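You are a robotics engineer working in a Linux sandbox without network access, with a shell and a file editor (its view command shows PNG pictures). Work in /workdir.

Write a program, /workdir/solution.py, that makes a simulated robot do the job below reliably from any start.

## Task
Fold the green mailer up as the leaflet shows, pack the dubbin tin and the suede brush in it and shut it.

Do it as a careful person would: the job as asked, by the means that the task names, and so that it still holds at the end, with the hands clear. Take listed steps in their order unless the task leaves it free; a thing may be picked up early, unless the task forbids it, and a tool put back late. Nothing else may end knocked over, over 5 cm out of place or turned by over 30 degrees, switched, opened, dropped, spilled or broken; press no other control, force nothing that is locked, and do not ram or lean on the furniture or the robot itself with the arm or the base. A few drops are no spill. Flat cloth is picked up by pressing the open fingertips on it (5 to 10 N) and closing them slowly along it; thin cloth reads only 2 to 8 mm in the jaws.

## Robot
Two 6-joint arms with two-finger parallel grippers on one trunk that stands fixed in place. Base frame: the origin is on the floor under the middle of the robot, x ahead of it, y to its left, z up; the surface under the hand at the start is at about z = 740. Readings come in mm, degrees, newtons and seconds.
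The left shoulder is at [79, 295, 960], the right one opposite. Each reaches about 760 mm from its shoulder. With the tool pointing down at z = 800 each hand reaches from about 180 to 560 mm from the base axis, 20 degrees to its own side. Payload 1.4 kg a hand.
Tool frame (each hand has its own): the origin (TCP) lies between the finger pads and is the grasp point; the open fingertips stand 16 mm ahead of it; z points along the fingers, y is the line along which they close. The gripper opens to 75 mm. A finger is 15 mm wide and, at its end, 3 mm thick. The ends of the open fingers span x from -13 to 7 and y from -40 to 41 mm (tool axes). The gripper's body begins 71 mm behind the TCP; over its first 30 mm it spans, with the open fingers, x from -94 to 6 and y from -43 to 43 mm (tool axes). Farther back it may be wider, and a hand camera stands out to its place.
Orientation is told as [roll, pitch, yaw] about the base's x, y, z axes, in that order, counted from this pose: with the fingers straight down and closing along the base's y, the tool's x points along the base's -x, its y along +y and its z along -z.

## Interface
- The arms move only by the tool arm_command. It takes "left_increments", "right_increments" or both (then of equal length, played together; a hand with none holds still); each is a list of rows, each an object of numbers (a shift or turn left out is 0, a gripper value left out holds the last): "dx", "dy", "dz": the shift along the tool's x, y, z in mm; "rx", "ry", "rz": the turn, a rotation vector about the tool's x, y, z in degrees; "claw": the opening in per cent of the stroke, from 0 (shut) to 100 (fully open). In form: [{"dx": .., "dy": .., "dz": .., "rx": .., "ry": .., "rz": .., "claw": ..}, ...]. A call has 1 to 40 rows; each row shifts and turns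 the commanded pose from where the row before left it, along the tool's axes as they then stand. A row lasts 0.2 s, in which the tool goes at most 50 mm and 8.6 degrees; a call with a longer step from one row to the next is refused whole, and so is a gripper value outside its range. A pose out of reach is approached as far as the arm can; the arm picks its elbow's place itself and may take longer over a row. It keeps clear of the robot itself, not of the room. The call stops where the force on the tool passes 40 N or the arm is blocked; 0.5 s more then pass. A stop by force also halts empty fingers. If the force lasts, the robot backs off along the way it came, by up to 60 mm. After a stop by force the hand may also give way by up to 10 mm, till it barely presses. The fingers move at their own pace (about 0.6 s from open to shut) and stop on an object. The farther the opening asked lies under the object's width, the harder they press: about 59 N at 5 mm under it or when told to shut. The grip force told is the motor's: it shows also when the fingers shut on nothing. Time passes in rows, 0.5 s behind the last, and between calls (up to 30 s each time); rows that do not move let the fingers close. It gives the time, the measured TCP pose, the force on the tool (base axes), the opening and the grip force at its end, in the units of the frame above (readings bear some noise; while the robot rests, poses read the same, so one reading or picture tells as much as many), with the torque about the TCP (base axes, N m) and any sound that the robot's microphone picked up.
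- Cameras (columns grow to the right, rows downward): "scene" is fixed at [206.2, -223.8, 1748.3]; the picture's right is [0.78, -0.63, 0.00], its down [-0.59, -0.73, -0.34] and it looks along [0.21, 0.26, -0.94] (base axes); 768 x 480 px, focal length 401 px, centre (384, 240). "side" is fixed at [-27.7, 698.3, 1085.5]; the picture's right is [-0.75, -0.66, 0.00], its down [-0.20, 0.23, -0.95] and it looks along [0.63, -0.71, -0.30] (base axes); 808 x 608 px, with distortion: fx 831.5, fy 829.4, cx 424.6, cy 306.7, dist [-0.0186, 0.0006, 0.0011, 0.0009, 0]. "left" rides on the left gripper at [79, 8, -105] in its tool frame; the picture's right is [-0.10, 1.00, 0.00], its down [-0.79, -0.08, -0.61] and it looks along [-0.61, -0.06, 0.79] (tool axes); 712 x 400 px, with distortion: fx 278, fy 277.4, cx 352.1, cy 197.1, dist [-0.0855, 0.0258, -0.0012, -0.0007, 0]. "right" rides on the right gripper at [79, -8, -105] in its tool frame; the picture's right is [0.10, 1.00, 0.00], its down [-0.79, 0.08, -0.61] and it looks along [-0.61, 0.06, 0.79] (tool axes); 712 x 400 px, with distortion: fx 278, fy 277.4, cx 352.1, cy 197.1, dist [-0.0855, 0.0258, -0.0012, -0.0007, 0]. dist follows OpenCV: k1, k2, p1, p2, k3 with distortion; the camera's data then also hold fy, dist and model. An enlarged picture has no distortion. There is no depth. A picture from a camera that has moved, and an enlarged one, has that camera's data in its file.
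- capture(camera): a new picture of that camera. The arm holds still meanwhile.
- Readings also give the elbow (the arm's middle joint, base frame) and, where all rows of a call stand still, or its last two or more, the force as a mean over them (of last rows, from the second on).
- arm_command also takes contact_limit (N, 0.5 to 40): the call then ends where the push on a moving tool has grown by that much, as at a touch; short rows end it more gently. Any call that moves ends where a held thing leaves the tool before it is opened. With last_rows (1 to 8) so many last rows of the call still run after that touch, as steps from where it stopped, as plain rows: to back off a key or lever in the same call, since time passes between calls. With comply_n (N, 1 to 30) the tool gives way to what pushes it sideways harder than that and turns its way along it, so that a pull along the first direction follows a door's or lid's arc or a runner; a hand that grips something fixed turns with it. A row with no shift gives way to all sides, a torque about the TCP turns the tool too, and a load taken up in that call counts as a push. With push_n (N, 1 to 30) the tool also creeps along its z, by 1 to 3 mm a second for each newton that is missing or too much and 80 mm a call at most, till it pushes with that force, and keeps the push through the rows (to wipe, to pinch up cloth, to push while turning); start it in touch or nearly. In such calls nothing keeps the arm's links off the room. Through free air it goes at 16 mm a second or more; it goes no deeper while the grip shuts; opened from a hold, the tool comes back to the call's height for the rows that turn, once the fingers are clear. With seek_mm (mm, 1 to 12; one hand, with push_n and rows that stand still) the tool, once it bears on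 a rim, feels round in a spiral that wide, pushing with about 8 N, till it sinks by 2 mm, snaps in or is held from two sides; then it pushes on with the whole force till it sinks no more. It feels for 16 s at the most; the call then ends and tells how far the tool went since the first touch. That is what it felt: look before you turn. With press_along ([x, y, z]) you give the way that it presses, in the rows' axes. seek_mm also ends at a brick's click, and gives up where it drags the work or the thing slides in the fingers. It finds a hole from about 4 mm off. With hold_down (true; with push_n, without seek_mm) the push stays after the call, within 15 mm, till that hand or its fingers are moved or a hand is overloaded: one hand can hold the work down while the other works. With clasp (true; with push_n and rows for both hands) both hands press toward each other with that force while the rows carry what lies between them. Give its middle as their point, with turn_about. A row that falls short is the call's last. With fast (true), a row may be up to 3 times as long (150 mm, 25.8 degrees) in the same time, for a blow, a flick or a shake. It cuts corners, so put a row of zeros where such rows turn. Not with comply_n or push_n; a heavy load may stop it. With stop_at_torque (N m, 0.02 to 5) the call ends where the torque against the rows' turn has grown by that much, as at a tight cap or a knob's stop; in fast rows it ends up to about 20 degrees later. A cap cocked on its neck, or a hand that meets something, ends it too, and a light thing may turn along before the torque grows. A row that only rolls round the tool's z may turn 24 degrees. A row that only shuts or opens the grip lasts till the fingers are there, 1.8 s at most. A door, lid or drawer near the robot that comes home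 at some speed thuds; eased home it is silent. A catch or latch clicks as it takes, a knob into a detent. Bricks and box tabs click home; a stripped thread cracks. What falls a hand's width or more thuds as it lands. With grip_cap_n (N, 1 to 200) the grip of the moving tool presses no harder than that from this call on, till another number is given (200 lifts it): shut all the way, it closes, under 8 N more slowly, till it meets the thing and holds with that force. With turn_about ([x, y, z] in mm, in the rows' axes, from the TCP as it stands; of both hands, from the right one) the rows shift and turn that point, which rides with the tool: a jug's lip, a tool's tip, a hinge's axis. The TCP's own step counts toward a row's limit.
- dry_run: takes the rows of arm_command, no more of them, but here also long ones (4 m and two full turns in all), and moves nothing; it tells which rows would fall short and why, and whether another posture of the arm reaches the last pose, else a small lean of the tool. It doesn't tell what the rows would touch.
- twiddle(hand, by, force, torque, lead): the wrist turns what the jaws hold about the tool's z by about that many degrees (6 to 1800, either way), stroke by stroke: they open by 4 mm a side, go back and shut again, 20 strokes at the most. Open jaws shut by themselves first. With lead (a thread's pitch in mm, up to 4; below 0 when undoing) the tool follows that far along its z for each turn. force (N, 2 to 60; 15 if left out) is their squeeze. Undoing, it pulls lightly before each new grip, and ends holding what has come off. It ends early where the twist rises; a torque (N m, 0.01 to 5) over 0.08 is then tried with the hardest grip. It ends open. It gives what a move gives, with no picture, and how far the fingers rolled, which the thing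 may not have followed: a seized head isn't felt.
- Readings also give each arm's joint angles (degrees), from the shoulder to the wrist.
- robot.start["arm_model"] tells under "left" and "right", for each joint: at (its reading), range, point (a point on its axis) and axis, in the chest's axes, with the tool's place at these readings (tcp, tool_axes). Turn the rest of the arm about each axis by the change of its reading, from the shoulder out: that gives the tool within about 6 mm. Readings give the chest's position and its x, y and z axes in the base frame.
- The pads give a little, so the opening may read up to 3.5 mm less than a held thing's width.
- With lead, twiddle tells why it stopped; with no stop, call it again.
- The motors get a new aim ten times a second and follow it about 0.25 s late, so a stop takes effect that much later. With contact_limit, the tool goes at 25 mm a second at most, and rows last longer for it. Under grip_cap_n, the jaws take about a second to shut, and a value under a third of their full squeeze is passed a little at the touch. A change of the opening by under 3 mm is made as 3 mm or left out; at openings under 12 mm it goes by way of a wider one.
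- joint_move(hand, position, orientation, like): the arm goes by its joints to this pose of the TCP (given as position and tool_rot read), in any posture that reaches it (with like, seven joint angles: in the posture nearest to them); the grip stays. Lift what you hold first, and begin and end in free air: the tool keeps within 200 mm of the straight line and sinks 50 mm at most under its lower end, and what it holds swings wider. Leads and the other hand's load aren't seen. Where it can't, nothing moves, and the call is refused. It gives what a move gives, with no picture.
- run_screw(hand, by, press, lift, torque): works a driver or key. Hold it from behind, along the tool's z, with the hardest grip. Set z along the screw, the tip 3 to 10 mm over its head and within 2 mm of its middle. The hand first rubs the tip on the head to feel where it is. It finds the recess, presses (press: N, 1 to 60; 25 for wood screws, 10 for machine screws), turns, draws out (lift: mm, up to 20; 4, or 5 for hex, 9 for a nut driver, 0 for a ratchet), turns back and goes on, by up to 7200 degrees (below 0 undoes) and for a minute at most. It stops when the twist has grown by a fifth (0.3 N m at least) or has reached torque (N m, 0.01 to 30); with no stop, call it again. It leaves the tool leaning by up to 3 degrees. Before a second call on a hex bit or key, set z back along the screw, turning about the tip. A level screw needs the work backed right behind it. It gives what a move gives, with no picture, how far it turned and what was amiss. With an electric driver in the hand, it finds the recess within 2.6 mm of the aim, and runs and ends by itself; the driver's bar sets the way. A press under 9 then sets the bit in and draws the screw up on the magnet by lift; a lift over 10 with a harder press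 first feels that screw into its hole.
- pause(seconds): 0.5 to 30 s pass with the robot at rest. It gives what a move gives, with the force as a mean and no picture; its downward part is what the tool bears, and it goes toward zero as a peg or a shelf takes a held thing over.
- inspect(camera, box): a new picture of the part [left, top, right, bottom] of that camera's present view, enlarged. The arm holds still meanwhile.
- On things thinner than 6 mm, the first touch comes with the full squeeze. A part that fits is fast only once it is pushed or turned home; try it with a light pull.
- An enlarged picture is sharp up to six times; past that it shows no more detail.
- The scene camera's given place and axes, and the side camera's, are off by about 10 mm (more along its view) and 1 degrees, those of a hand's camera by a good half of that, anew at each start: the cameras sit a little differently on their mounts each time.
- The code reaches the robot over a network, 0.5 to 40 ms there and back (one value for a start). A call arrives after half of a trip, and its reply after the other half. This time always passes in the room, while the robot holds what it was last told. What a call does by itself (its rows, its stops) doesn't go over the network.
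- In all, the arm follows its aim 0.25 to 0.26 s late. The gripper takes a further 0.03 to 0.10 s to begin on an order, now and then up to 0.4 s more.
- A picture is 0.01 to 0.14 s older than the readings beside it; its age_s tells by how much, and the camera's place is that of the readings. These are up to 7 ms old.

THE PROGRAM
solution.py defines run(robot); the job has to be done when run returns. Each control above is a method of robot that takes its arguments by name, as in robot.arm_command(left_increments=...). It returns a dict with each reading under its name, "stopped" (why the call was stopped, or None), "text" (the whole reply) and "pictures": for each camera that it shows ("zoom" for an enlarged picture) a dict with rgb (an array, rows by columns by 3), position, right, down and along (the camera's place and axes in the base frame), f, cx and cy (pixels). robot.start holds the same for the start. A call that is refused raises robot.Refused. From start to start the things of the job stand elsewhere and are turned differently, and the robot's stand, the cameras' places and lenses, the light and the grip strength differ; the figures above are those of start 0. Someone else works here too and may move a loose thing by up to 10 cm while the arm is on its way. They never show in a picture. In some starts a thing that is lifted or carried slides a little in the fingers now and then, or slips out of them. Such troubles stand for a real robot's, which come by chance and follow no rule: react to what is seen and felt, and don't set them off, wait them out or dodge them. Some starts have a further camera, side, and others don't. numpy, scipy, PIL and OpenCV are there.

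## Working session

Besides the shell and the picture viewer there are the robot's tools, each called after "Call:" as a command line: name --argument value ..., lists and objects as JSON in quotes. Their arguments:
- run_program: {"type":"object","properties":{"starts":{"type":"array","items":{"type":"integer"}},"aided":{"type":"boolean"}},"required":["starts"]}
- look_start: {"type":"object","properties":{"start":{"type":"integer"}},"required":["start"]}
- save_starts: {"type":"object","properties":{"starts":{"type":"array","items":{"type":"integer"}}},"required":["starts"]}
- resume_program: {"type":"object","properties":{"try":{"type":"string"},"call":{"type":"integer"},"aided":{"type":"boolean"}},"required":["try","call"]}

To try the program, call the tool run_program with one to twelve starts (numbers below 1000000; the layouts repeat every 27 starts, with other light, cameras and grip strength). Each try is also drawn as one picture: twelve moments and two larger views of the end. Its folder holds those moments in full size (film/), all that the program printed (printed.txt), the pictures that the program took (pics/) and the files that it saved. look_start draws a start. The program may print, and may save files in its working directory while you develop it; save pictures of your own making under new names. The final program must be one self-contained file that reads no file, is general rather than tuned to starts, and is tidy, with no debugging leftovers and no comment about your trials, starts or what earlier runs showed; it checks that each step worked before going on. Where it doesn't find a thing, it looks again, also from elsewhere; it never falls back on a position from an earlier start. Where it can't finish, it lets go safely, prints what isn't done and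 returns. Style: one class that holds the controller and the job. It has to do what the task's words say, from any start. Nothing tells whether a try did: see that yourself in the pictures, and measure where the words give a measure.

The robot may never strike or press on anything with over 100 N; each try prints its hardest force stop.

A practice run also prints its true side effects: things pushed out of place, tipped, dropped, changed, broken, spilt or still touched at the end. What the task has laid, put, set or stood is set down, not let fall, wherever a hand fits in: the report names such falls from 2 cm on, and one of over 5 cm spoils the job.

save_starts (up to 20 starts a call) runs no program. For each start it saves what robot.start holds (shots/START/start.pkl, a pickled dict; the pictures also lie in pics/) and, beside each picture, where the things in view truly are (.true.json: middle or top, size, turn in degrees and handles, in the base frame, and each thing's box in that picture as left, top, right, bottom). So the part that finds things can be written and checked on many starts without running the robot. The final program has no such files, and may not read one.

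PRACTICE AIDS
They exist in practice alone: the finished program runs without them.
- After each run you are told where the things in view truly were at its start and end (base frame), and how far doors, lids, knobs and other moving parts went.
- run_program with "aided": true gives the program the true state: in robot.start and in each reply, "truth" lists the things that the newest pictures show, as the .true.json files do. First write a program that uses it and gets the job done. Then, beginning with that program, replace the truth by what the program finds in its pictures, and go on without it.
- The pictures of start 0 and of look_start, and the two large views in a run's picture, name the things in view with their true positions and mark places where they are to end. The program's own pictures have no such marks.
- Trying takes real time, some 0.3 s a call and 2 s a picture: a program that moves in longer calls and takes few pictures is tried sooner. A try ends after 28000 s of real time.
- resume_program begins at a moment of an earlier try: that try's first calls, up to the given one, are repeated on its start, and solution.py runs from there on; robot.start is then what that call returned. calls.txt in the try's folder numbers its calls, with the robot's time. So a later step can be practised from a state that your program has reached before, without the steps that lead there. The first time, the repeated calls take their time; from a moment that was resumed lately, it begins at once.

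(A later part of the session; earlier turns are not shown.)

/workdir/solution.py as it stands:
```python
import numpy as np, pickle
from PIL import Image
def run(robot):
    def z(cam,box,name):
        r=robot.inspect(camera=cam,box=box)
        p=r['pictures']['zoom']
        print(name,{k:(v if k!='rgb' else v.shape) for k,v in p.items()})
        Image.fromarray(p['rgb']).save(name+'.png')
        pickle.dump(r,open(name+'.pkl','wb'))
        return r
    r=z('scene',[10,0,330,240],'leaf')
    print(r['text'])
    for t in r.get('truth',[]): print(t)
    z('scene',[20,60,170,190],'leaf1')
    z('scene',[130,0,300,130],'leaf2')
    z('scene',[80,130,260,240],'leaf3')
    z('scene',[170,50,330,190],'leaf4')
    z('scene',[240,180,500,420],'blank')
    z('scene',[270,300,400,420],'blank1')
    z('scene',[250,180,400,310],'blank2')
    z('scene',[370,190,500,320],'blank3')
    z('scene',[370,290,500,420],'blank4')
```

View /workdir/v/a.png

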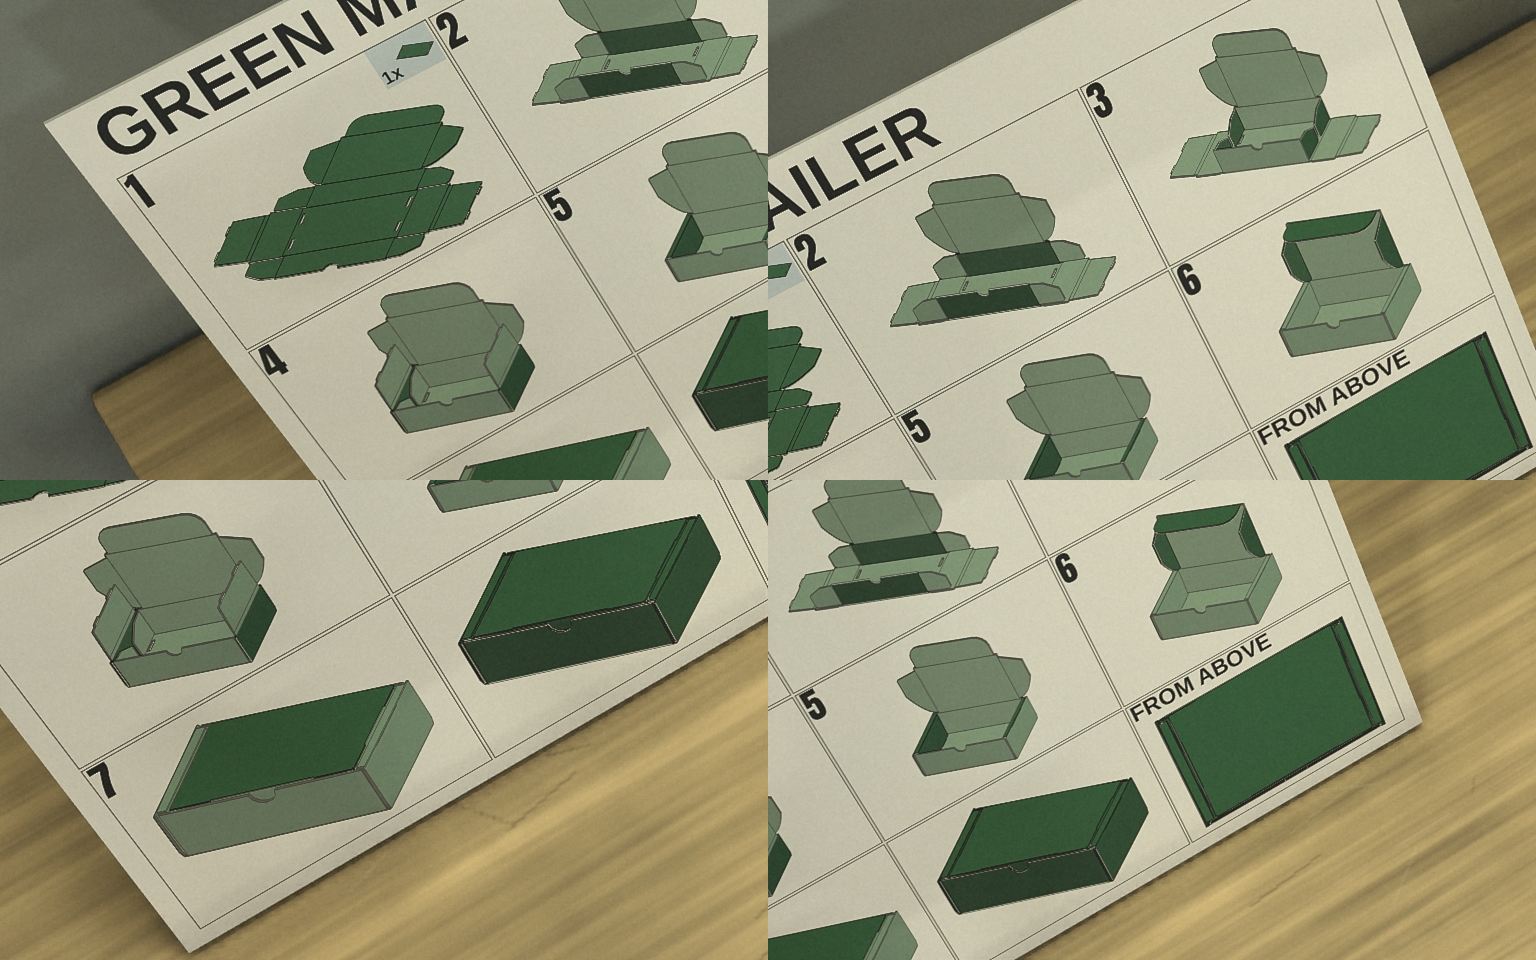

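View /workdir/v/b.png

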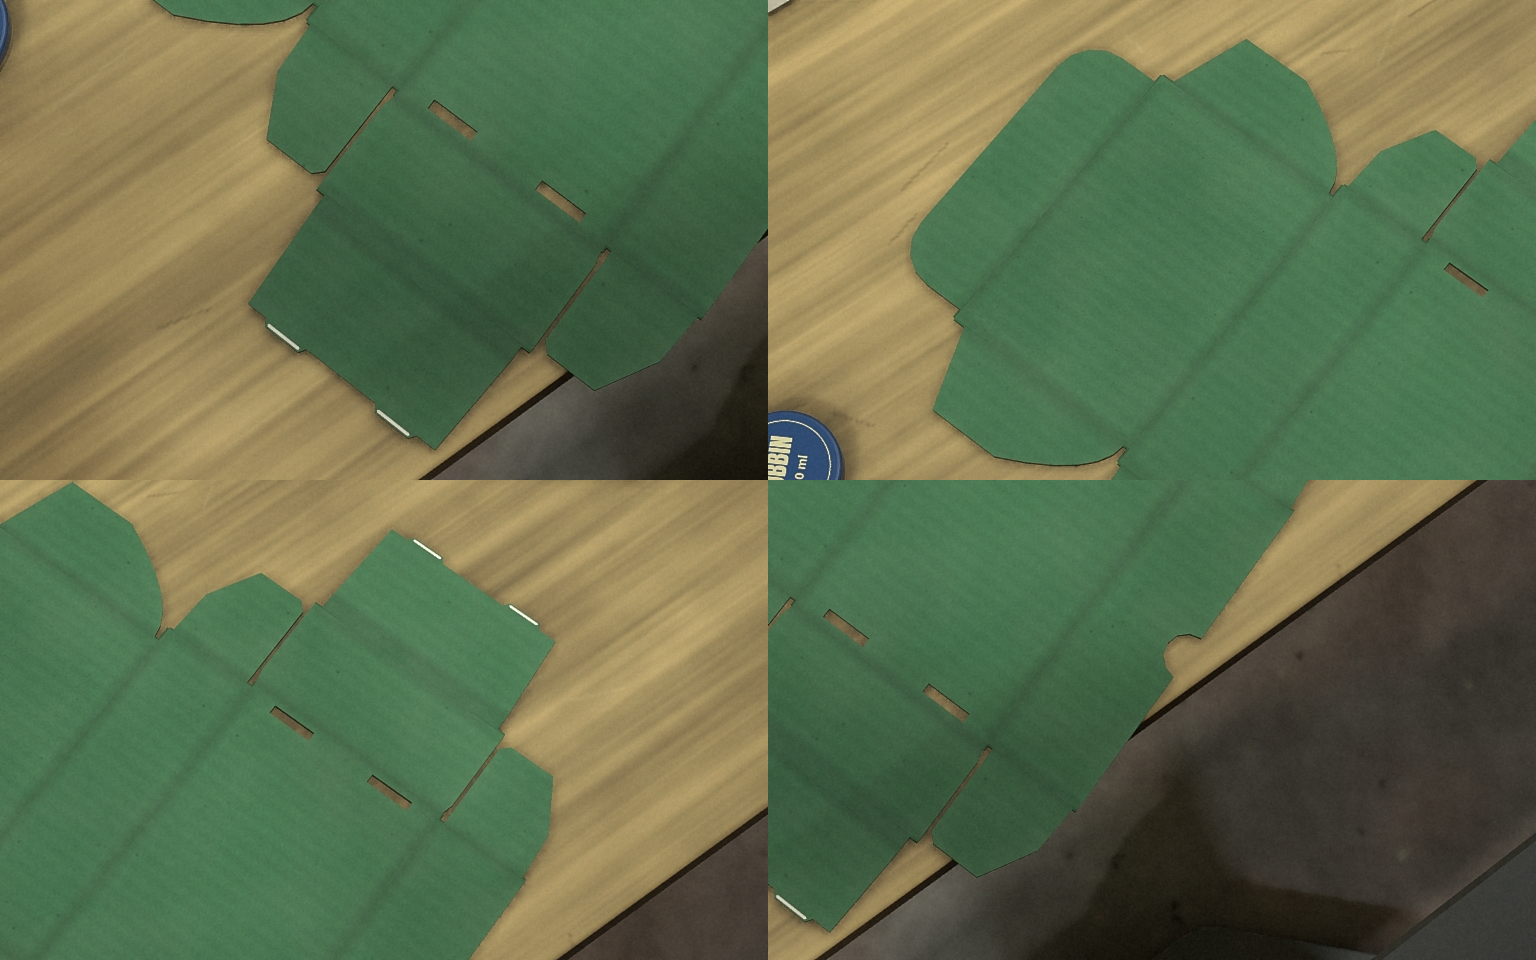

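View /workdir/runs/003_start3/film.png

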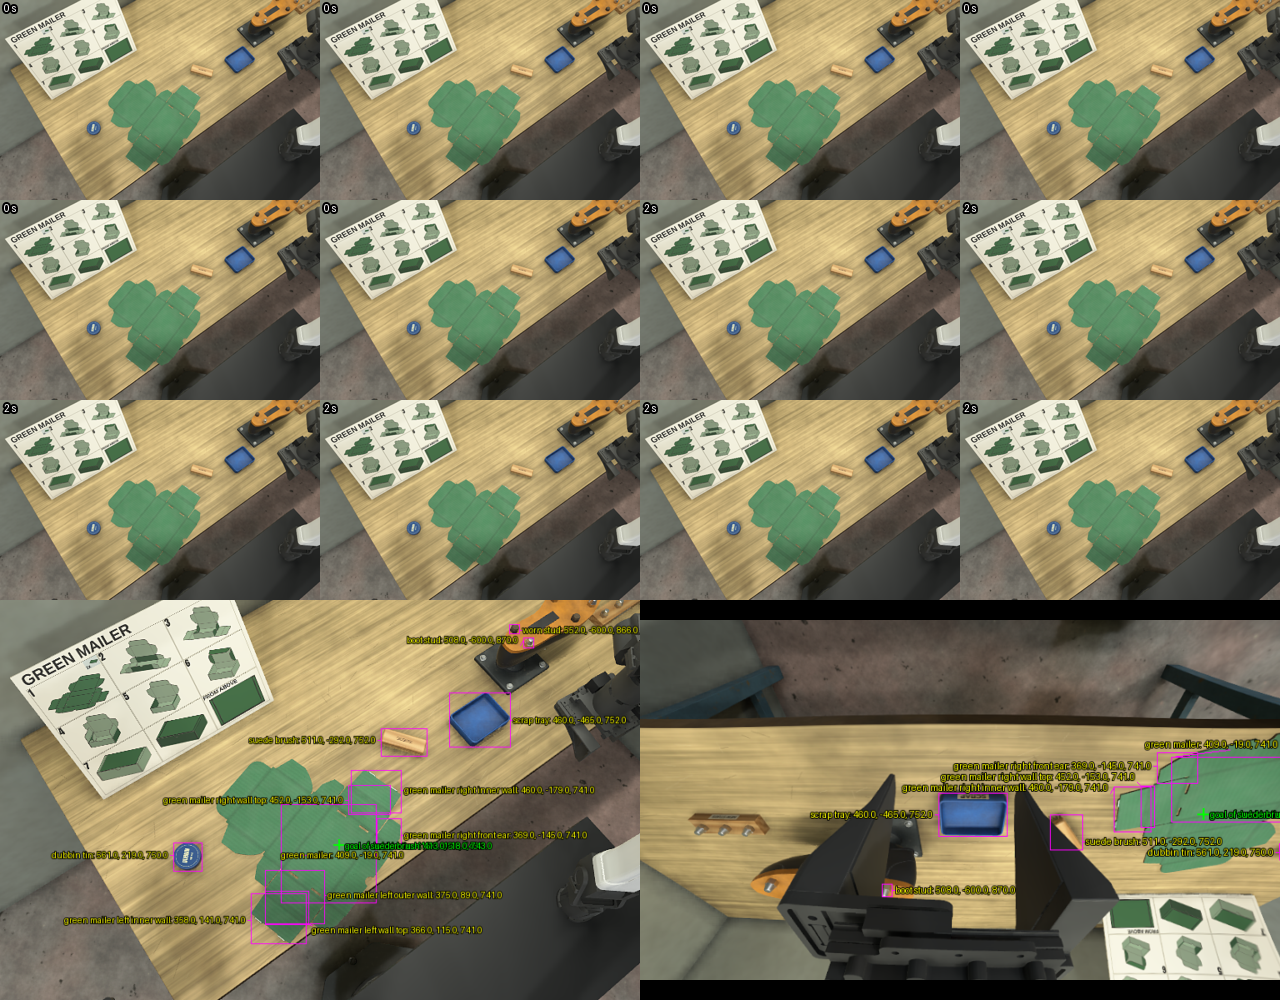

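```bash
cd /workdir; cat > geo0.py <<'E'
import json,pickle,numpy as np
from collections import defaultdict
acc=defaultdict(list)
for s in range(40):
    T={}
    for c in ['scene','left','right','side']:
        for t in json.load(open(f'shots/{s}/pics/000_{c}.true.json'))['things']: T[t['name']]=t
    m=T['green mailer']; a=np.radians(m['yaw'])
    R=np.array([[np.cos(a),-np.sin(a),0],[np.sin(a),np.cos(a),0],[0,0,1]])
    c=np.array(m['centre'])
    for k,t in T.items():
        if 'pivot' in t:
            acc[k].append(np.r_[R.T@(t['pivot']-c),R.T@(t['centre']-c),R.T@np.array(t['axis']),R.T@(t.get('handles',[c])[0]-c),t['shut_open']])
    acc['inside'].append(R.T@(T['green mailer inside']['top']-c))
np.set_printoptions(precision=1,suppress=True,linewidth=200)
for k,v in acc.items(): print(k,len(v),np.mean(v,0))
E
python3 geo0.py
cat > rect.py <<'E'
import pickle,numpy as np,cv2
def proj(p,P):
    d=P-p['position']; z=d@p['along']
    return np.stack([p['cx']+p['f']*(d@p['right'])/z,p['cy']+p['f']*(d@p['down'])/z],-1)
a=np.radians(-72);c=np.array([409,-19,743.])
S=3.5
xs=np.arange(-230,230,1/S);ys=np.arange(290,-140,-1/S)
X,Y=np.meshgrid(xs,ys)
P=np.stack([c[0]+X*np.cos(a)-Y*np.sin(a),c[1]+X*np.sin(a)+Y*np.cos(a),X*0+743],-1)
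out=np.zeros(X.shape+(3,),np.uint8)
for n in ['blank','blank1','blank2','blank3','blank4']:
    p=pickle.load(open(f'runs/003_start3/{n}.pkl','rb'))['pictures']['zoom']
    uv=proj(p,P).astype(np.float32)
    im=cv2.remap(p['rgb'],uv[...,0]-.5,uv[...,1]-.5,cv2.INTER_CUBIC)
    ok=(uv[...,0]>2)&(uv[...,0]<766)&(uv[...,1]>2)&(uv[...,1]<478)
    out[ok]=im[ok]
cv2.imwrite('v/rect.png',out[...,::-1])
E
python3 rect.py
```

```text
green mailer front wall 29 [ -0.  -53.4   0.    0.1 -77.6   0.   -1.   -0.    0.    0.    0.    0.   90.    0. ]
green mailer left front ear 25 [ -84.7  -78.7    0.  -107.8  -76.6    0.    -0.     1.     0.  -126.2  -72.7    0.    90.     0. ]
green mailer left outer wall 25 [ -88.3    0.1    0.  -112.9    0.2    0.    -0.     1.     0.     0.     0.     0.    90.     0. ]
green mailer right front ear 26 [ 84.9 -78.5   0.  108.1 -76.4   0.    0.   -1.    0.  126.4 -72.6   0.   90.    0. ]
green mailer left wall top 24 [-137.3    0.2    0.  -140.6    0.1    0.     0.     1.     0.     0.     0.     0.    90.     0. ]
green mailer left inner wall 23 [-143.9    0.1    0.  -168.1    0.     0.     0.     1.     0.  -184.3    0.2    0.    90.     0. ]
green mailer right outer wall 23 [ 88.2   0.1   0.  112.9   0.3   0.    0.   -1.    0.    0.    0.    0.   90.    0. ]
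green mailer back wall 29 [ 0.  53.6  0.  -0.1 78.4  0.   1.   0.   0.   0.   0.   0.  90.   0. ]
green mailer left back ear 24 [ -85.    78.9    0.  -108.1   76.8    0.    -0.     1.     0.  -126.5   72.8    0.    90.     0. ]
inside 40 [0.1 4.2 2. ]
green mailer tuck flap 14 [ -0.2 206.1   0.   -0.3 227.5   0.    1.    0.    0.   -0.3 240.4   0.   90.    0. ]
green mailer right lid wing 17 [ 76.5 153.    0.   94.2 156.2   0.    0.   -1.    0.  108.6 168.    0.   90.    0. ]
green mailer lid 19 [ -0.2 102.6   0.   -0.4 154.5   0.    1.    0.    0.    0.    0.    0.   90.    0. ]
green mailer left lid wing 17 [ -77.2  152.9    0.   -94.6  155.8    0.    -0.     1.     0.  -109.2  167.6    0.    90.     0. ]
green mailer right inner wall 21 [144.1   0.4   0.  168.2   0.5   0.    0.   -1.    0.  184.4   0.4   0.   90.    0. ]
green mailer right wall top 23 [137.3   0.4   0.  140.8   0.3   0.    0.   -1.    0.    0.    0.    0.   90.    0. ]
green mailer right back ear 21 [ 84.7  79.    0.  107.8  77.    0.    0.   -1.    0.  126.2  73.2   0.   90.    0. ]
```

View /workdir/v/rect.png

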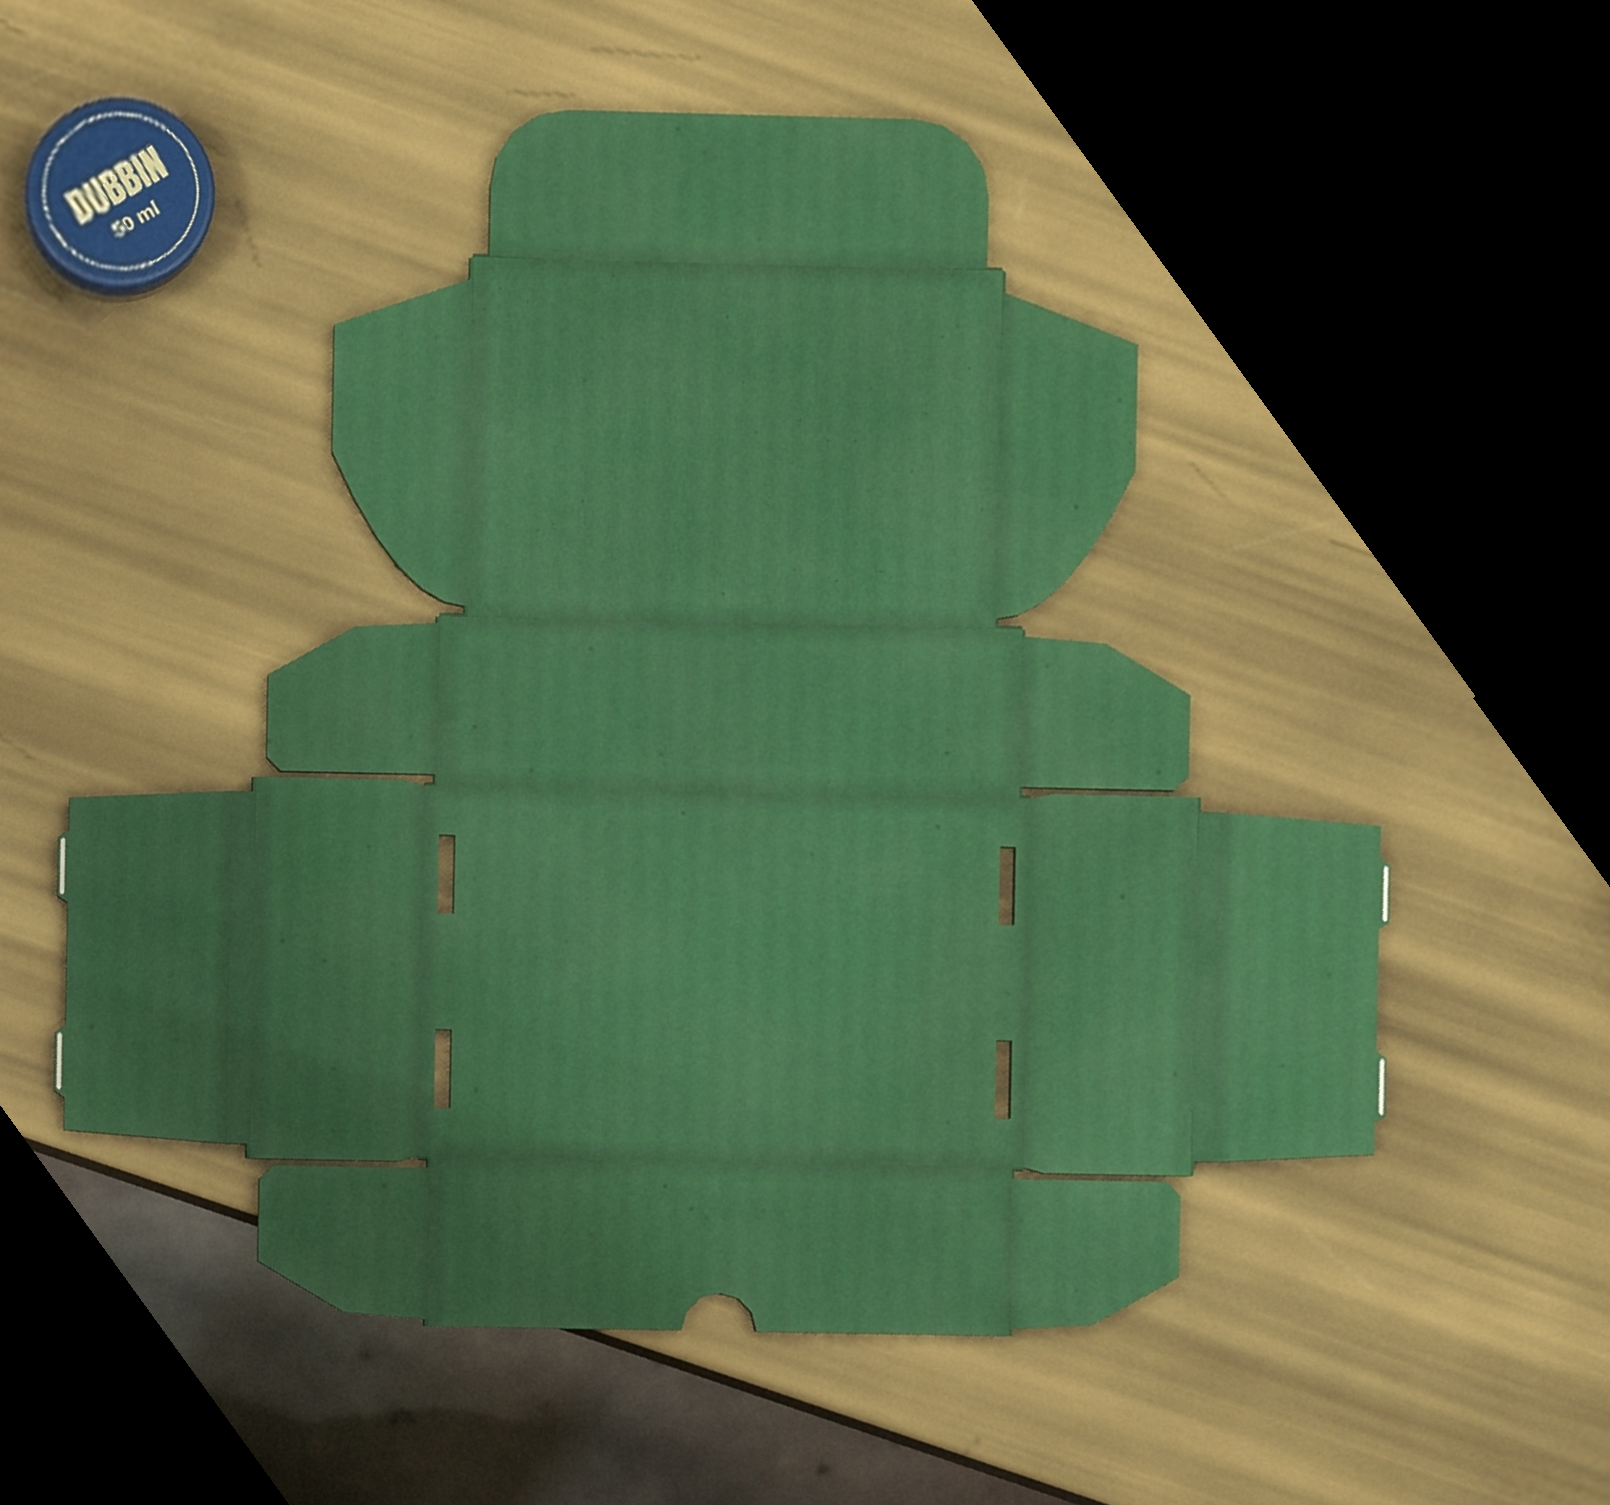

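```bash
cd /workdir
cat > lib0.py <<'E'
import numpy as np, pickle, time
import cv2
from PIL import Image
from scipy.spatial.transform import Rotation as Rot
np.set_printoptions(precision=1,suppress=True,linewidth=200)
R0=np.diag([-1.,1,-1])
def rpy(r,p,y): return Rot.from_euler('xyz',[r,p,y],degrees=True).as_matrix()@R0
def torpy(R): return Rot.from_matrix(R@R0).as_euler('xyz',degrees=True)
class Dev:
    def __init__(s,robot):
        s.r=robot; s.last=robot.start; s.log=[]
        s.cmd={h:s.pose(h) for h in('left','right')}
    def pose(s,h): return np.array(s.last[h+'_position'],float),rpy(*s.last[h+'_tool_rot'])
    def rows(s,h,p,R,n=None,claw=None,step=30):
        p0,Ra=s.cmd[h]; p=np.array(p,float)
        rv=Rot.from_matrix(Ra.T@R).as_rotvec(degrees=True)
        n=n or max(1,int(np.ceil(max(np.linalg.norm(p-p0)/step,np.linalg.norm(rv)/7))))
        out=[];Rc=Ra
        for i in range(n):
            d=Rc.T@(p-p0)/n
            row=dict(dx=d[0],dy=d[1],dz=d[2],rx=rv[0]/n,ry=rv[1]/n,rz=rv[2]/n)
            row={k:float(v) for k,v in row.items()}
            if claw is not None: row['claw']=claw
            out.append(row); Rc=Rc@Rot.from_rotvec(rv/n,degrees=True).as_matrix()
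        s.cmd[h]=(p,R)
        return out
    def go(s,h,p,R=None,n=None,claw=None,step=30,**kw):
        R=s.cmd[h][1] if R is None else R
        t=time.time()
        s.last=s.r.arm_command(**{h+'_increments':s.rows(h,p,R,n,claw,step)},**kw)
        q,Q=s.pose(h)
        print(h,'cmd',np.array(p,float),torpy(R),'err',q-p,Rot.from_matrix(Q@R.T).as_rotvec(degrees=True),'F',s.last[h+'_contact_force'],'op',s.last[h+'_opening'],s.last['stopped'],'t',s.last['t'],list(s.last['pictures']),round(time.time()-t,2))
        return s.last
    def snap(s,cam,name,box=None):
        r=s.r.capture(camera=cam) if box is None else s.r.inspect(camera=cam,box=[int(b) for b in box])
        p=r['pictures'][cam if box is None else 'zoom']
        Image.fromarray(p['rgb']).save(name+'.png')
        pickle.dump((p,{k:v for k,v in s.last.items() if k!='pictures'},r.get('truth')),open(name+'.pkl','wb'))
        return r
def proj(p,P):
    d=np.asarray(P,float)-p['position']; z=d@p['along']
    return np.stack([p['cx']+p['f']*(d@p['right'])/z,p['cy']+p['f']*(d@p['down'])/z],-1)
E
cat > e1.py <<'E'
def run(robot):
    d=Dev(robot)
    side=robot.start['pictures']['side']
    print(robot.start['text'])
    r=d.go('left',d.cmd['left'][0])
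    print(r['text']); print(r.keys())
    for i in range(3): d.go('left',d.cmd['left'][0])
    P=np.array([330,230,830.])
    for k,(yaw,claw) in enumerate([(0,100),(-48,100),(-48,0),(42,0),(42,100)]):
        d.go('left',P,rpy(0,0,yaw),claw=claw)
        d.go('left',P,n=4)
        c=proj(side,P+[0,0,70])
        d.snap('side',f's{k}',[c[0]-200,c[1]-150,c[0]+200,c[1]+150])
        d.snap('left',f'h{k}')
    d.go('left',P,rpy(0,0,0))
    for dp in [(50,0,0),(-50,0,0),(0,-50,0),(0,50,0),(0,0,30),(0,0,-30),(3,0,0),(3,0,0),(3,0,0),(-3,0,0),(-3,0,0),(-3,0,0),(0,0,3),(0,0,3),(0,0,3),(0,0,-3),(0,0,-3),(0,0,-3),(0,3,0),(0,3,0),(0,3,0),(0,-3,0),(0,-3,0),(0,-3,0)]:
        P=P+dp; d.go('left',P)
    print(robot.dry_run(left_increments=d.rows('left',[330,-400,800],rpy(0,0,0),n=4)))
E
cat lib0.py e1.py > solution.py
```

```text
(no output)
```

Call:
run_program --starts '[0]' --aided true

```text
start 0: the program ran to its end; ended at 41 s after 50 calls; force stops 0; side effects: none; picture: runs/004_start0/film.png
truly, at the start (base frame, mm): green mailer middle [410.0, 142.0, 741.0], turned -117.0 degrees; dubbin tin middle [665.0, 304.0, 750.0], turned 159.0 degrees; green mailer inside top [414.0, 140.0, 743.0], turned -117.0 degrees; suede brush middle [561.0, -125.0, 752.0], turned 64.0 degrees; green mailer front wall middle [341.0, 178.0, 741.0], turned to 0.0 degrees (shut 90.0, open 0.0); green mailer left front ear middle [392.0, 273.0, 741.0], turned to -0.0 degrees (shut 90.0, open 0.0); boot stud middle [508.0, -500.0, 870.0], turned -90.0 degrees; green mailer left outer wall middle [462.0, 243.0, 741.0], turned to -0.0 degrees (shut 90.0, open 0.0); green mailer right front ear middle [293.0, 81.0, 741.0], turned to -0.0 degrees (shut 90.0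, open 0.0); green mailer left wall top middle [475.0, 267.0, 741.0], turned to 0.0 degrees (shut 90.0, open 0.0); scrap tray middle [460.0, -365.0, 752.0], turned -90.0 degrees; green mailer left inner wall middle [487.0, 292.0, 741.0], turned to 0.0 degrees (shut 90.0, open 0.0); green mailer right outer wall middle [359.0, 42.0, 741.0], turned to -0.0 degrees (shut 90.0, open 0.0); green mailer back wall middle [480.0, 106.0, 741.0], turned to -0.0 degrees (shut 90.0, open 0.0); worn stud middle [552.0, -500.0, 866.0], turned -90.0 degrees; green mailer left back ear middle [528.0, 203.0, 741.0], turned to 0.0 degrees (shut 90.0, open 0.0)
truly, at the end (base frame, mm): green mailer middle [410.0, 142.0, 741.0], turned -117.0 degrees; dubbin tin middle [665.0, 304.0, 750.0], turned 159.0 degrees; green mailer inside top [414.0, 140.0, 743.0], turned -117.0 degrees; suede brush middle [561.0, -125.0, 752.0], turned 64.0 degrees; green mailer front wall middle [341.0, 178.0, 741.0], turned to 0.0 degrees (shut 90.0, open 0.0); green mailer left front ear middle [392.0, 273.0, 741.0], turned to -0.0 degrees (shut 90.0, open 0.0); green mailer left outer wall middle [462.0, 243.0, 741.0], turned to -0.0 degrees (shut 90.0, open 0.0); green mailer left wall top middle [475.0, 267.0, 741.0], turned to 0.0 degrees (shut 90.0, open 0.0); green mailer right front ear middle [293.0, 81.0, 741.0], turned to -0.0 degrees (shut 90.0, open 0.0); green mailer left inner wall middle [487.0, 292.0, 741.0], turned to 0.0 degrees (shut 90.0, open 0.0); green mailer right outer wall middle [359.0, 42.0, 741.0], turned to -0.0 degrees (shut 90.0, open 0.0); green mailer back wall middle [480.0, 106.0, 741.0], turned to -0.0 degrees (shut 90.0, open 0.0); green mailer left back ear middle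 [528.0, 203.0, 741.0], turned to 0.0 degrees (shut 90.0, open 0.0); green mailer right wall top middle [346.0, 17.0, 741.0], turned to 0.0 degrees (shut 90.0, open 0.0); boot stud middle [508.0, -500.0, 870.0], turned -90.0 degrees; green mailer right inner wall middle [334.0, -8.0, 741.0], turned to 0.0 degrees (shut 90.0, open 0.0)
truly, parts that move: green mailer front wall turns from 90 (shut) to 0 (open) degrees: 0 at the start, 0 to 0 on the way, 0 at the end; green mailer left front ear turns from 90 (shut) to 0 (open) degrees: -0 at the start, -0 to -0 on the way, -0 at the end; green mailer left outer wall turns from 90 (shut) to 0 (open) degrees: -0 at the start, -0 to -0 on the way, -0 at the end; green mailer right front ear turns from 90 (shut) to 0 (open) degrees: -0 at the start, -0 to -0 on the way, -0 at the end; green mailer left wall top turns from 90 (shut) to 0 (open) degrees: 0 at the start, 0 to 0 on the way, 0 at the end; green mailer left inner wall turns from 90 (shut) to 0 (open) degrees: 0 at the start, 0 to 0 on the way, 0 at the end; green mailer right outer wall turns from 90 (shut) to 0 (open) degrees: -0 at the start, -0 to -0 on the way, -0 at the end; green mailer back wall turns from 90 (shut) to 0 (open) degrees: -0 at the start, -0 to -0 on the way, -0 at the end
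ze': [95.0, 34.0, 24.0], 'yaw': 64.0, 'tilt': 0, 'foot_top_z': [740.0, 764.0]}, {'name': 'green mailer front wall', 'centre': [341.0, 178.0, 741.0], 'moves': 'turns', 'axis': [0.46, 0.89, 0.0], 'pivot': [363.0, 167.0, 741.0], 'now': 0.0, 'shut_open': [90.0, 0.0]}, {'name': 'green mailer left front ear', 'centre': [392.0, 273.0, 741.0], 'handles': [[403.0, 288.0, 741.0]], 'moves': 'turns', 'axis': [0.89, -0.46, 0.0], 'pivot': [379.0, 254.0, 741.0], 'now': -0.0, 'shut_open': [90.0, 0.0]}, {'name': 'green mailer left outer wall', 'centre': [462.0, 243.0, 741.0], 'moves': 'turns', 'axis': [0.89, -0.46, 0.0], 'pivot': [451.0, 221.0, 741.0], 'now': -0.0, 'shut_open': [90.0, 0.0]}, {'name': 'green mailer left wall top', 'centre': [475.0, 267.0, 741.0], 'moves': 'turns', 'axis': [0.89, -0.46, 0.0], 'pivot': [473.0, 264.0, 741.0], 'now': 0.0, 'shut_open': [90.0, 0.0]}, {'name': 'green mailer right front ear', 'centre': [293.0, 81.0, 741.0], 'handles': [[288.0, 63.0, 741.0]], 'moves': 'turns', 'axis': [-0.89, 0.46, 0.0], 'pivot': [302.0, 103.0, 741.0], 'now': -0.0, 'shut_open': [90.0, 0.0]}, {'name': 'green mailer left inner wall', 'centre': [487.0, 292.0, 741.0], 'handles': [[495.0, 306.0, 741.0]], 'moves': 'turns', 'axis': [0.89, -0.46, 0.0], 'pivot': [476.0, 270.0, 741.0], 'now': 0.0, 'shut_open': [90.0, 0.0]}, {'name': 'green mailer right outer wall', 'centre': [359.0, 42.0, 741.0], 'moves': 'turns', 'axis': [-0.89, 0.46, 0.0], 'pivot': [370.0, 64.0, 741.0], 'now': -0.0, 'shut_open': [90.0, 0.0]}, {'name': 'green mailer back wall', 'centre': [480.0, 106.0, 741.0], 'moves': 'turns', 'axis': [-0.46, -0.89, 0.0], 'pivot': [458.0, 118.0, 741.0], 'now': -0.0, 'shut_open': [90.0, 0.0]}, {'name': 'green mailer left back ear', 'centre': [528.0, 203.0, 741.0], 'handles': [[533.0, 221.0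, 741.0]], 'moves': 'turns', 'axis': [0.89, -0.46, 0.0], 'pivot': [519.0, 182.0, 741.0], 'now': 0.0, 'shut_open': [90.0, 0.0]}, {'name': 'green mailer right wall top', 'centre': [346.0, 17.0, 741.0], 'moves': 'turns', 'axis': [-0.89, 0.46, 0.0], 'pivot': [348.0, 20.0, 741.0], 'now': 0.0, 'shut_open': [90.0, 0.0]}, {'name': 'boot stud', 'centre': [508.0, -500.0, 870.0], 'size': [16.0, 18.0, 25.0], 'yaw': -90.0, 'tilt': 0, 'foot_top_z': [857.0, 882.0]}, {'name': 'green mailer right inner wall', 'centre': [334.0, -8.0, 741.0], 'handles': [[326.0, -22.0, 741.0]], 'moves': 'turns', 'axis': [-0.89, 0.46, 0.0], 'pivot': [345.0, 14.0, 741.0], 'now': 0.0, 'shut_open': [90.0, 0.0]}], 'pictures': {}}
```

```bash
cd /workdir; tail -n +19 runs/004_start0/printed.txt | cut -c1-330; cat > tile.py <<'E'
import sys
from PIL import Image
# tile.py out cols width files...
out,cols,w=sys.argv[1],int(sys.argv[2]),int(sys.argv[3]); fs=sys.argv[4:]
ims=[Image.open(f).convert('RGB') for f in fs]
ims=[i.resize((w,int(i.height*w/i.width)),Image.LANCZOS) for i in ims]
h=max(i.height for i in ims); rows=(len(ims)+cols-1)//cols
W=Image.new('RGB',(w*cols,h*rows))
for k,i in enumerate(ims): W.paste(i,((k%cols)*w,(k//cols)*h))
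W.save(out)
E
python3 tile.py v/a.png 2 760 runs/004_start0/s{1,2,3,4}.png
```

```text
chest axes: [[1.0, -0.0002, 0.0], [0.0002, 1.0, 0.0], [0.0, 0.0, 1.0]]
left cmd [333.4 214.6 951.7] [ 0.2 -0.4 -0.4] err [0.  0.1 0. ] [0. 0. 0.] F [0.5, 0.3, 0.9] op 74.9 None t 0.8 [] 0.38
t: 0.8
left_position: [333.4, 214.7, 951.7]
left_tool_rot: [0.2, -0.4, -0.4]
left_contact_force: [0.5, 0.3, 0.9]
left_mean force: [-0.3, -0.13, -0.02]
left_wrist_torque: [0.01, -0.03, -0.01]
left_opening: 74.9
left_grip_force: 0.1
left_joint angles: [15.2, 12.3, 0.0, 97.3, 70.1, 90.3, 14.8]
left_elbow: [133.8, 280.0, 1217.9]
right_position: [293.4, -411.3, 951.0]
right_tool_rot: [-0.3, 0.7, -0.5]
right_contact_force: [0.3, -0.1, 0.5]
right_mean force: [-0.15, -0.17, -0.1]
right_wrist_torque: [0.0, 0.0, -0.01]
right_opening: 74.9
right_grip_force: 0.0
right_joint angles: [-21.6, 6.7, 0.0, 104.2, 69.6, 90.6, -21.1]
right_elbow: [106.8, -318.8, 1222.0]
left joints allow a turn about the tool's z of: [140.0, -100.0]
chest position: [-0.0, 0.1, 959.9]
chest axes: [[1.0, 0.0, 0.0], [0.0, 1.0, 0.0], [0.0, 0.0, 1.0]]
dict_keys(['stopped', 'text', 't', 'left_position', 'left_tool_rot', 'left_contact_force', 'left_mean force', 'left_wrist_torque', 'left_opening', 'left_grip_force', 'left_joint angles', 'left_elbow', 'right_position', 'right_tool_rot', 'right_contact_force', 'right_mean force', 'right_wrist_torque', 'right_opening', 'right_grip
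left cmd [333.4 214.6 951.7] [ 0.2 -0.4 -0.4] err [0.  0.1 0. ] [0. 0. 0.] F [-1.1, -0.5, -0.4] op 74.9 None t 1.5 [] 0.34
left cmd [333.4 214.6 951.7] [ 0.2 -0.4 -0.4] err [0.  0.1 0. ] [0. 0. 0.] F [-0.2, 0.6, 0.0] op 74.9 None t 2.2 [] 0.35
left cmd [333.4 214.6 951.7] [ 0.2 -0.4 -0.4] err [0.  0.1 0. ] [0. 0. 0.] F [-0.8, 0.4, -0.1] op 74.9 None t 2.9 [] 0.34
left cmd [330. 230. 830.] [0. 0. 0.] err [-6.5  1.1  2.6] [0.5 1.1 0.5] F [-0.3, -0.2, 0.0] op 74.9 None t 4.5 [] 0.71
left cmd [330. 230. 830.] [0. 0. 0.] err [-2.3  0.1  1. ] [0.3 0.1 0.4] F [0.0, -0.4, 0.4] op 74.9 None t 5.8 [] 0.59
left cmd [330. 230. 830.] [  0.   0. -48.] err [-2.7  0.8 -0.3] [0.3 0.3 1.6] F [2.0, -0.1, 0.5] op 74.9 None t 8.2 [] 0.95
left cmd [330. 230. 830.] [  0.   0. -48.] err [-1.9  1.3 -0.1] [0.3 0.3 0.5] F [-0.5, 0.0, -0.2] op 74.9 None t 9.5 [] 0.56
left cmd [330. 230. 830.] [  0.   0. -48.] err [-1.7  1.1 -0.1] [0.3 0.1 0.4] F [0.6, 0.8, -0.4] op 0.0 None t 11.0 [] 0.56
left cmd [330. 230. 830.] [  0.   0. -48.] err [-1.7  1.1 -0.1] [0.3 0.1 0.4] F [0.6, 0.4, -0.8] op 0.0 None t 12.4 [] 0.7
left cmd [330. 230. 830.] [ 0.  0. 42.] err [-2.   1.8 -0.2] [ 0.3  0.5 -1.8] F [0.5, 0.5, -0.8] op 0.0 None t 15.9 [] 1.45
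left cmd [330. 230. 830.] [ 0.  0. 42.] err [-1.5  1.3 -0.1] [ 0.3  0.5 -0.6] F [1.1, 0.0, -0.9] op 0.0 None t 17.2 [] 0.58
left cmd [330. 230. 830.] [ 0.  0. 42.] err [-1.   1.  -0.2] [ 0.3  0.4 -0.5] F [1.1, 0.3, -0.7] op 74.5 None t 18.8 [] 0.61
left cmd [330. 230. 830.] [ 0.  0. 42.] err [-1.   1.  -0.2] [ 0.3  0.4 -0.5] F [1.3, -0.2, -1.0] op 74.5 None t 20.2 [] 0.62
left cmd [330. 230. 830.] [0. 0. 0.] err [ 0.6 -0.8 -0.6] [ 0.1 -0.4  1.6] F [-0.5, 0.6, 0.4] op 74.5 None t 22.4 [] 0.83
left cmd [380. 230. 830.] [0. 0. 0.] err [ 2.9 -0.7  0.1] [ 0.  -0.9  0.4] F [-1.8, 0.0, 0.8] op 74.5 None t 23.3 [] 0.58
left cmd [330. 230. 830.] [0. 0. 0.] err [-4.1  2.5 -0.5] [ 0.4  1.1 -0.7] F [1.8, 0.3, -0.5] op 74.5 None t 24.2 [] 0.42
left cmd [330. 180. 830.] [0. 0. 0.] err [1.2 0.8 1.2] [-0.2 -0.6 -1.3] F [-2.4, 0.3, -0.8] op 74.5 None t 25.2 [] 0.43
left cmd [330. 230. 830.] [0. 0. 0.] err [-1.5  0.1  0.1] [0.3 0.6 0.7] F [1.5, -0.8, -1.1] op 74.5 None t 26.1 [] 0.43
left cmd [330. 230. 860.] [0. 0. 0.] err [ 4.  -0.9 -2.3] [-0.1 -0.9  0.1] F [-0.3, 0.0, -1.5] op 74.5 None t 26.8 [] 0.34
left cmd [330. 230. 830.] [0. 0. 0.] err [-4.7  0.4  3.9] [ 0.3  0.9 -0. ] F [-0.5, 0.3, 0.3] op 74.5 None t 27.5 [] 0.35
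left cmd [333. 230. 830.] [0. 0. 0.] err [-2.  -0.4  1.2] [0.2 0.2 0.1] F [-2.0, 0.8, 0.5] op 74.5 None t 28.2 [] 0.51
left cmd [336. 230. 830.] [0. 0. 0.] err [-1.9 -0.4  0.7] [0.2 0.1 0.2] F [-2.4, 0.1, -0.4] op 74.5 None t 29.0 [] 0.34
left cmd [339. 230. 830.] [0. 0. 0.] err [-1.4 -0.8  0.9] [ 0.1 -0.1  0.1] F [-1.8, 0.4, -0.3] op 74.5 None t 29.7 [] 0.34
left cmd [336. 230. 830.] [0. 0. 0.] err [-0.2 -0.4  0.3] [0.2 0.1 0.1] F [1.9, -0.4, -1.0] op 74.5 None t 30.4 [] 0.34
left cmd [333. 230. 830.] [0. 0. 0.] err [ 0.  -0.2  0.5] [ 0.2  0.2 -0. ] F [2.3, -0.4, 0.3] op 74.5 None t 31.1 [] 0.37
left cmd [330. 230. 830.] [0. 0. 0.] err [-1.2  1.  -0.1] [ 0.2  0.5 -0. ] F [2.2, 0.3, 0.1] op 74.5 None t 31.9 [] 0.36
left cmd [330. 230. 833.] [0. 0. 0.] err [-0.7  0.6 -1.4] [ 0.2  0.1 -0. ] F [1.0, -1.0, -1.8] op 74.5 None t 32.6 [] 0.34
left cmd [330. 230. 836.] [0. 0. 0.] err [ 0.3  0.5 -1.7] [0.1 0.  0. ] F [0.6, 0.0, -2.3] op 74.5 None t 33.3 [] 0.47
left cmd [330. 230. 839.] [0. 0. 0.] err [ 0.   0.9 -2.4] [ 0.2  0.1 -0. ] F [1.3, 0.1, -0.7] op 74.5 None t 34.0 [] 0.34
left cmd [330. 230. 836.] [0. 0. 0.] err [-0.2  0.7  0.3] [ 0.2  0.1 -0. ] F [-0.4, 0.3, 0.2] op 74.5 None t 34.7 [] 0.34
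left cmd [330. 230. 833.] [0. 0. 0.] err [0.  0.4 1.5] [ 0.2  0.1 -0. ] F [-0.6, -0.2, 0.6] op 74.5 None t 35.5 [] 0.34
left cmd [330. 230. 830.] [0. 0. 0.] err [0.1 0.4 1.1] [ 0.2  0.1 -0. ] F [-0.6, -1.1, 0.6] op 74.5 None t 36.2 [] 0.35
left cmd [330. 233. 830.] [0. 0. 0.] err [-0.8  0.2  0. ] [0.2 0.2 0.1] F [0.5, -0.6, 1.1] op 74.5 None t 36.9 [] 0.35
left cmd [330. 236. 830.] [0. 0. 0.] err [-0.1  0.5 -0.2] [0.2 0.2 0.2] F [0.4, 0.0, 0.8] op 74.5 None t 37.6 [] 0.35
left cmd [330. 239. 830.] [0. 0. 0.] err [-1.3  0.6 -0.8] [0.2 0.4 0.2] F [1.9, -0.8, 0.1] op 74.5 None t 38.4 [] 0.52
left cmd [330. 236. 830.] [0. 0. 0.] err [-1.6  1.5 -0.8] [ 0.2  0.4 -0.3] F [-0.3, 1.1, -0.5] op 74.5 None t 39.1 [] 0.35
left cmd [330. 233. 830.] [0. 0. 0.] err [-2.1  2.4 -0.8] [ 0.2  0.4 -0.6] F [0.0, -0.4, -0.7] op 74.5 None t 39.8 [] 0.36
left cmd [330. 230. 830.] [0. 0. 0.] err [-1.7  2.3 -0.4] [ 0.2  0.2 -0.7] F [-0.6, 0.8, 0.2] op 74.5 None t 40.5 [] 0.35
{'stopped': None, 'text': "left hand would fall short: row 3, 4 (row 3: the arm can't take that pose from this posture; short by 117.0 mm and 0.0 degrees; no clear posture reaches the last pose from here)", 'left hand would fall short': "row 3, 4 (row 3: the arm can't take that pose from this posture; short by 117.0 mm and 0.0 d
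```

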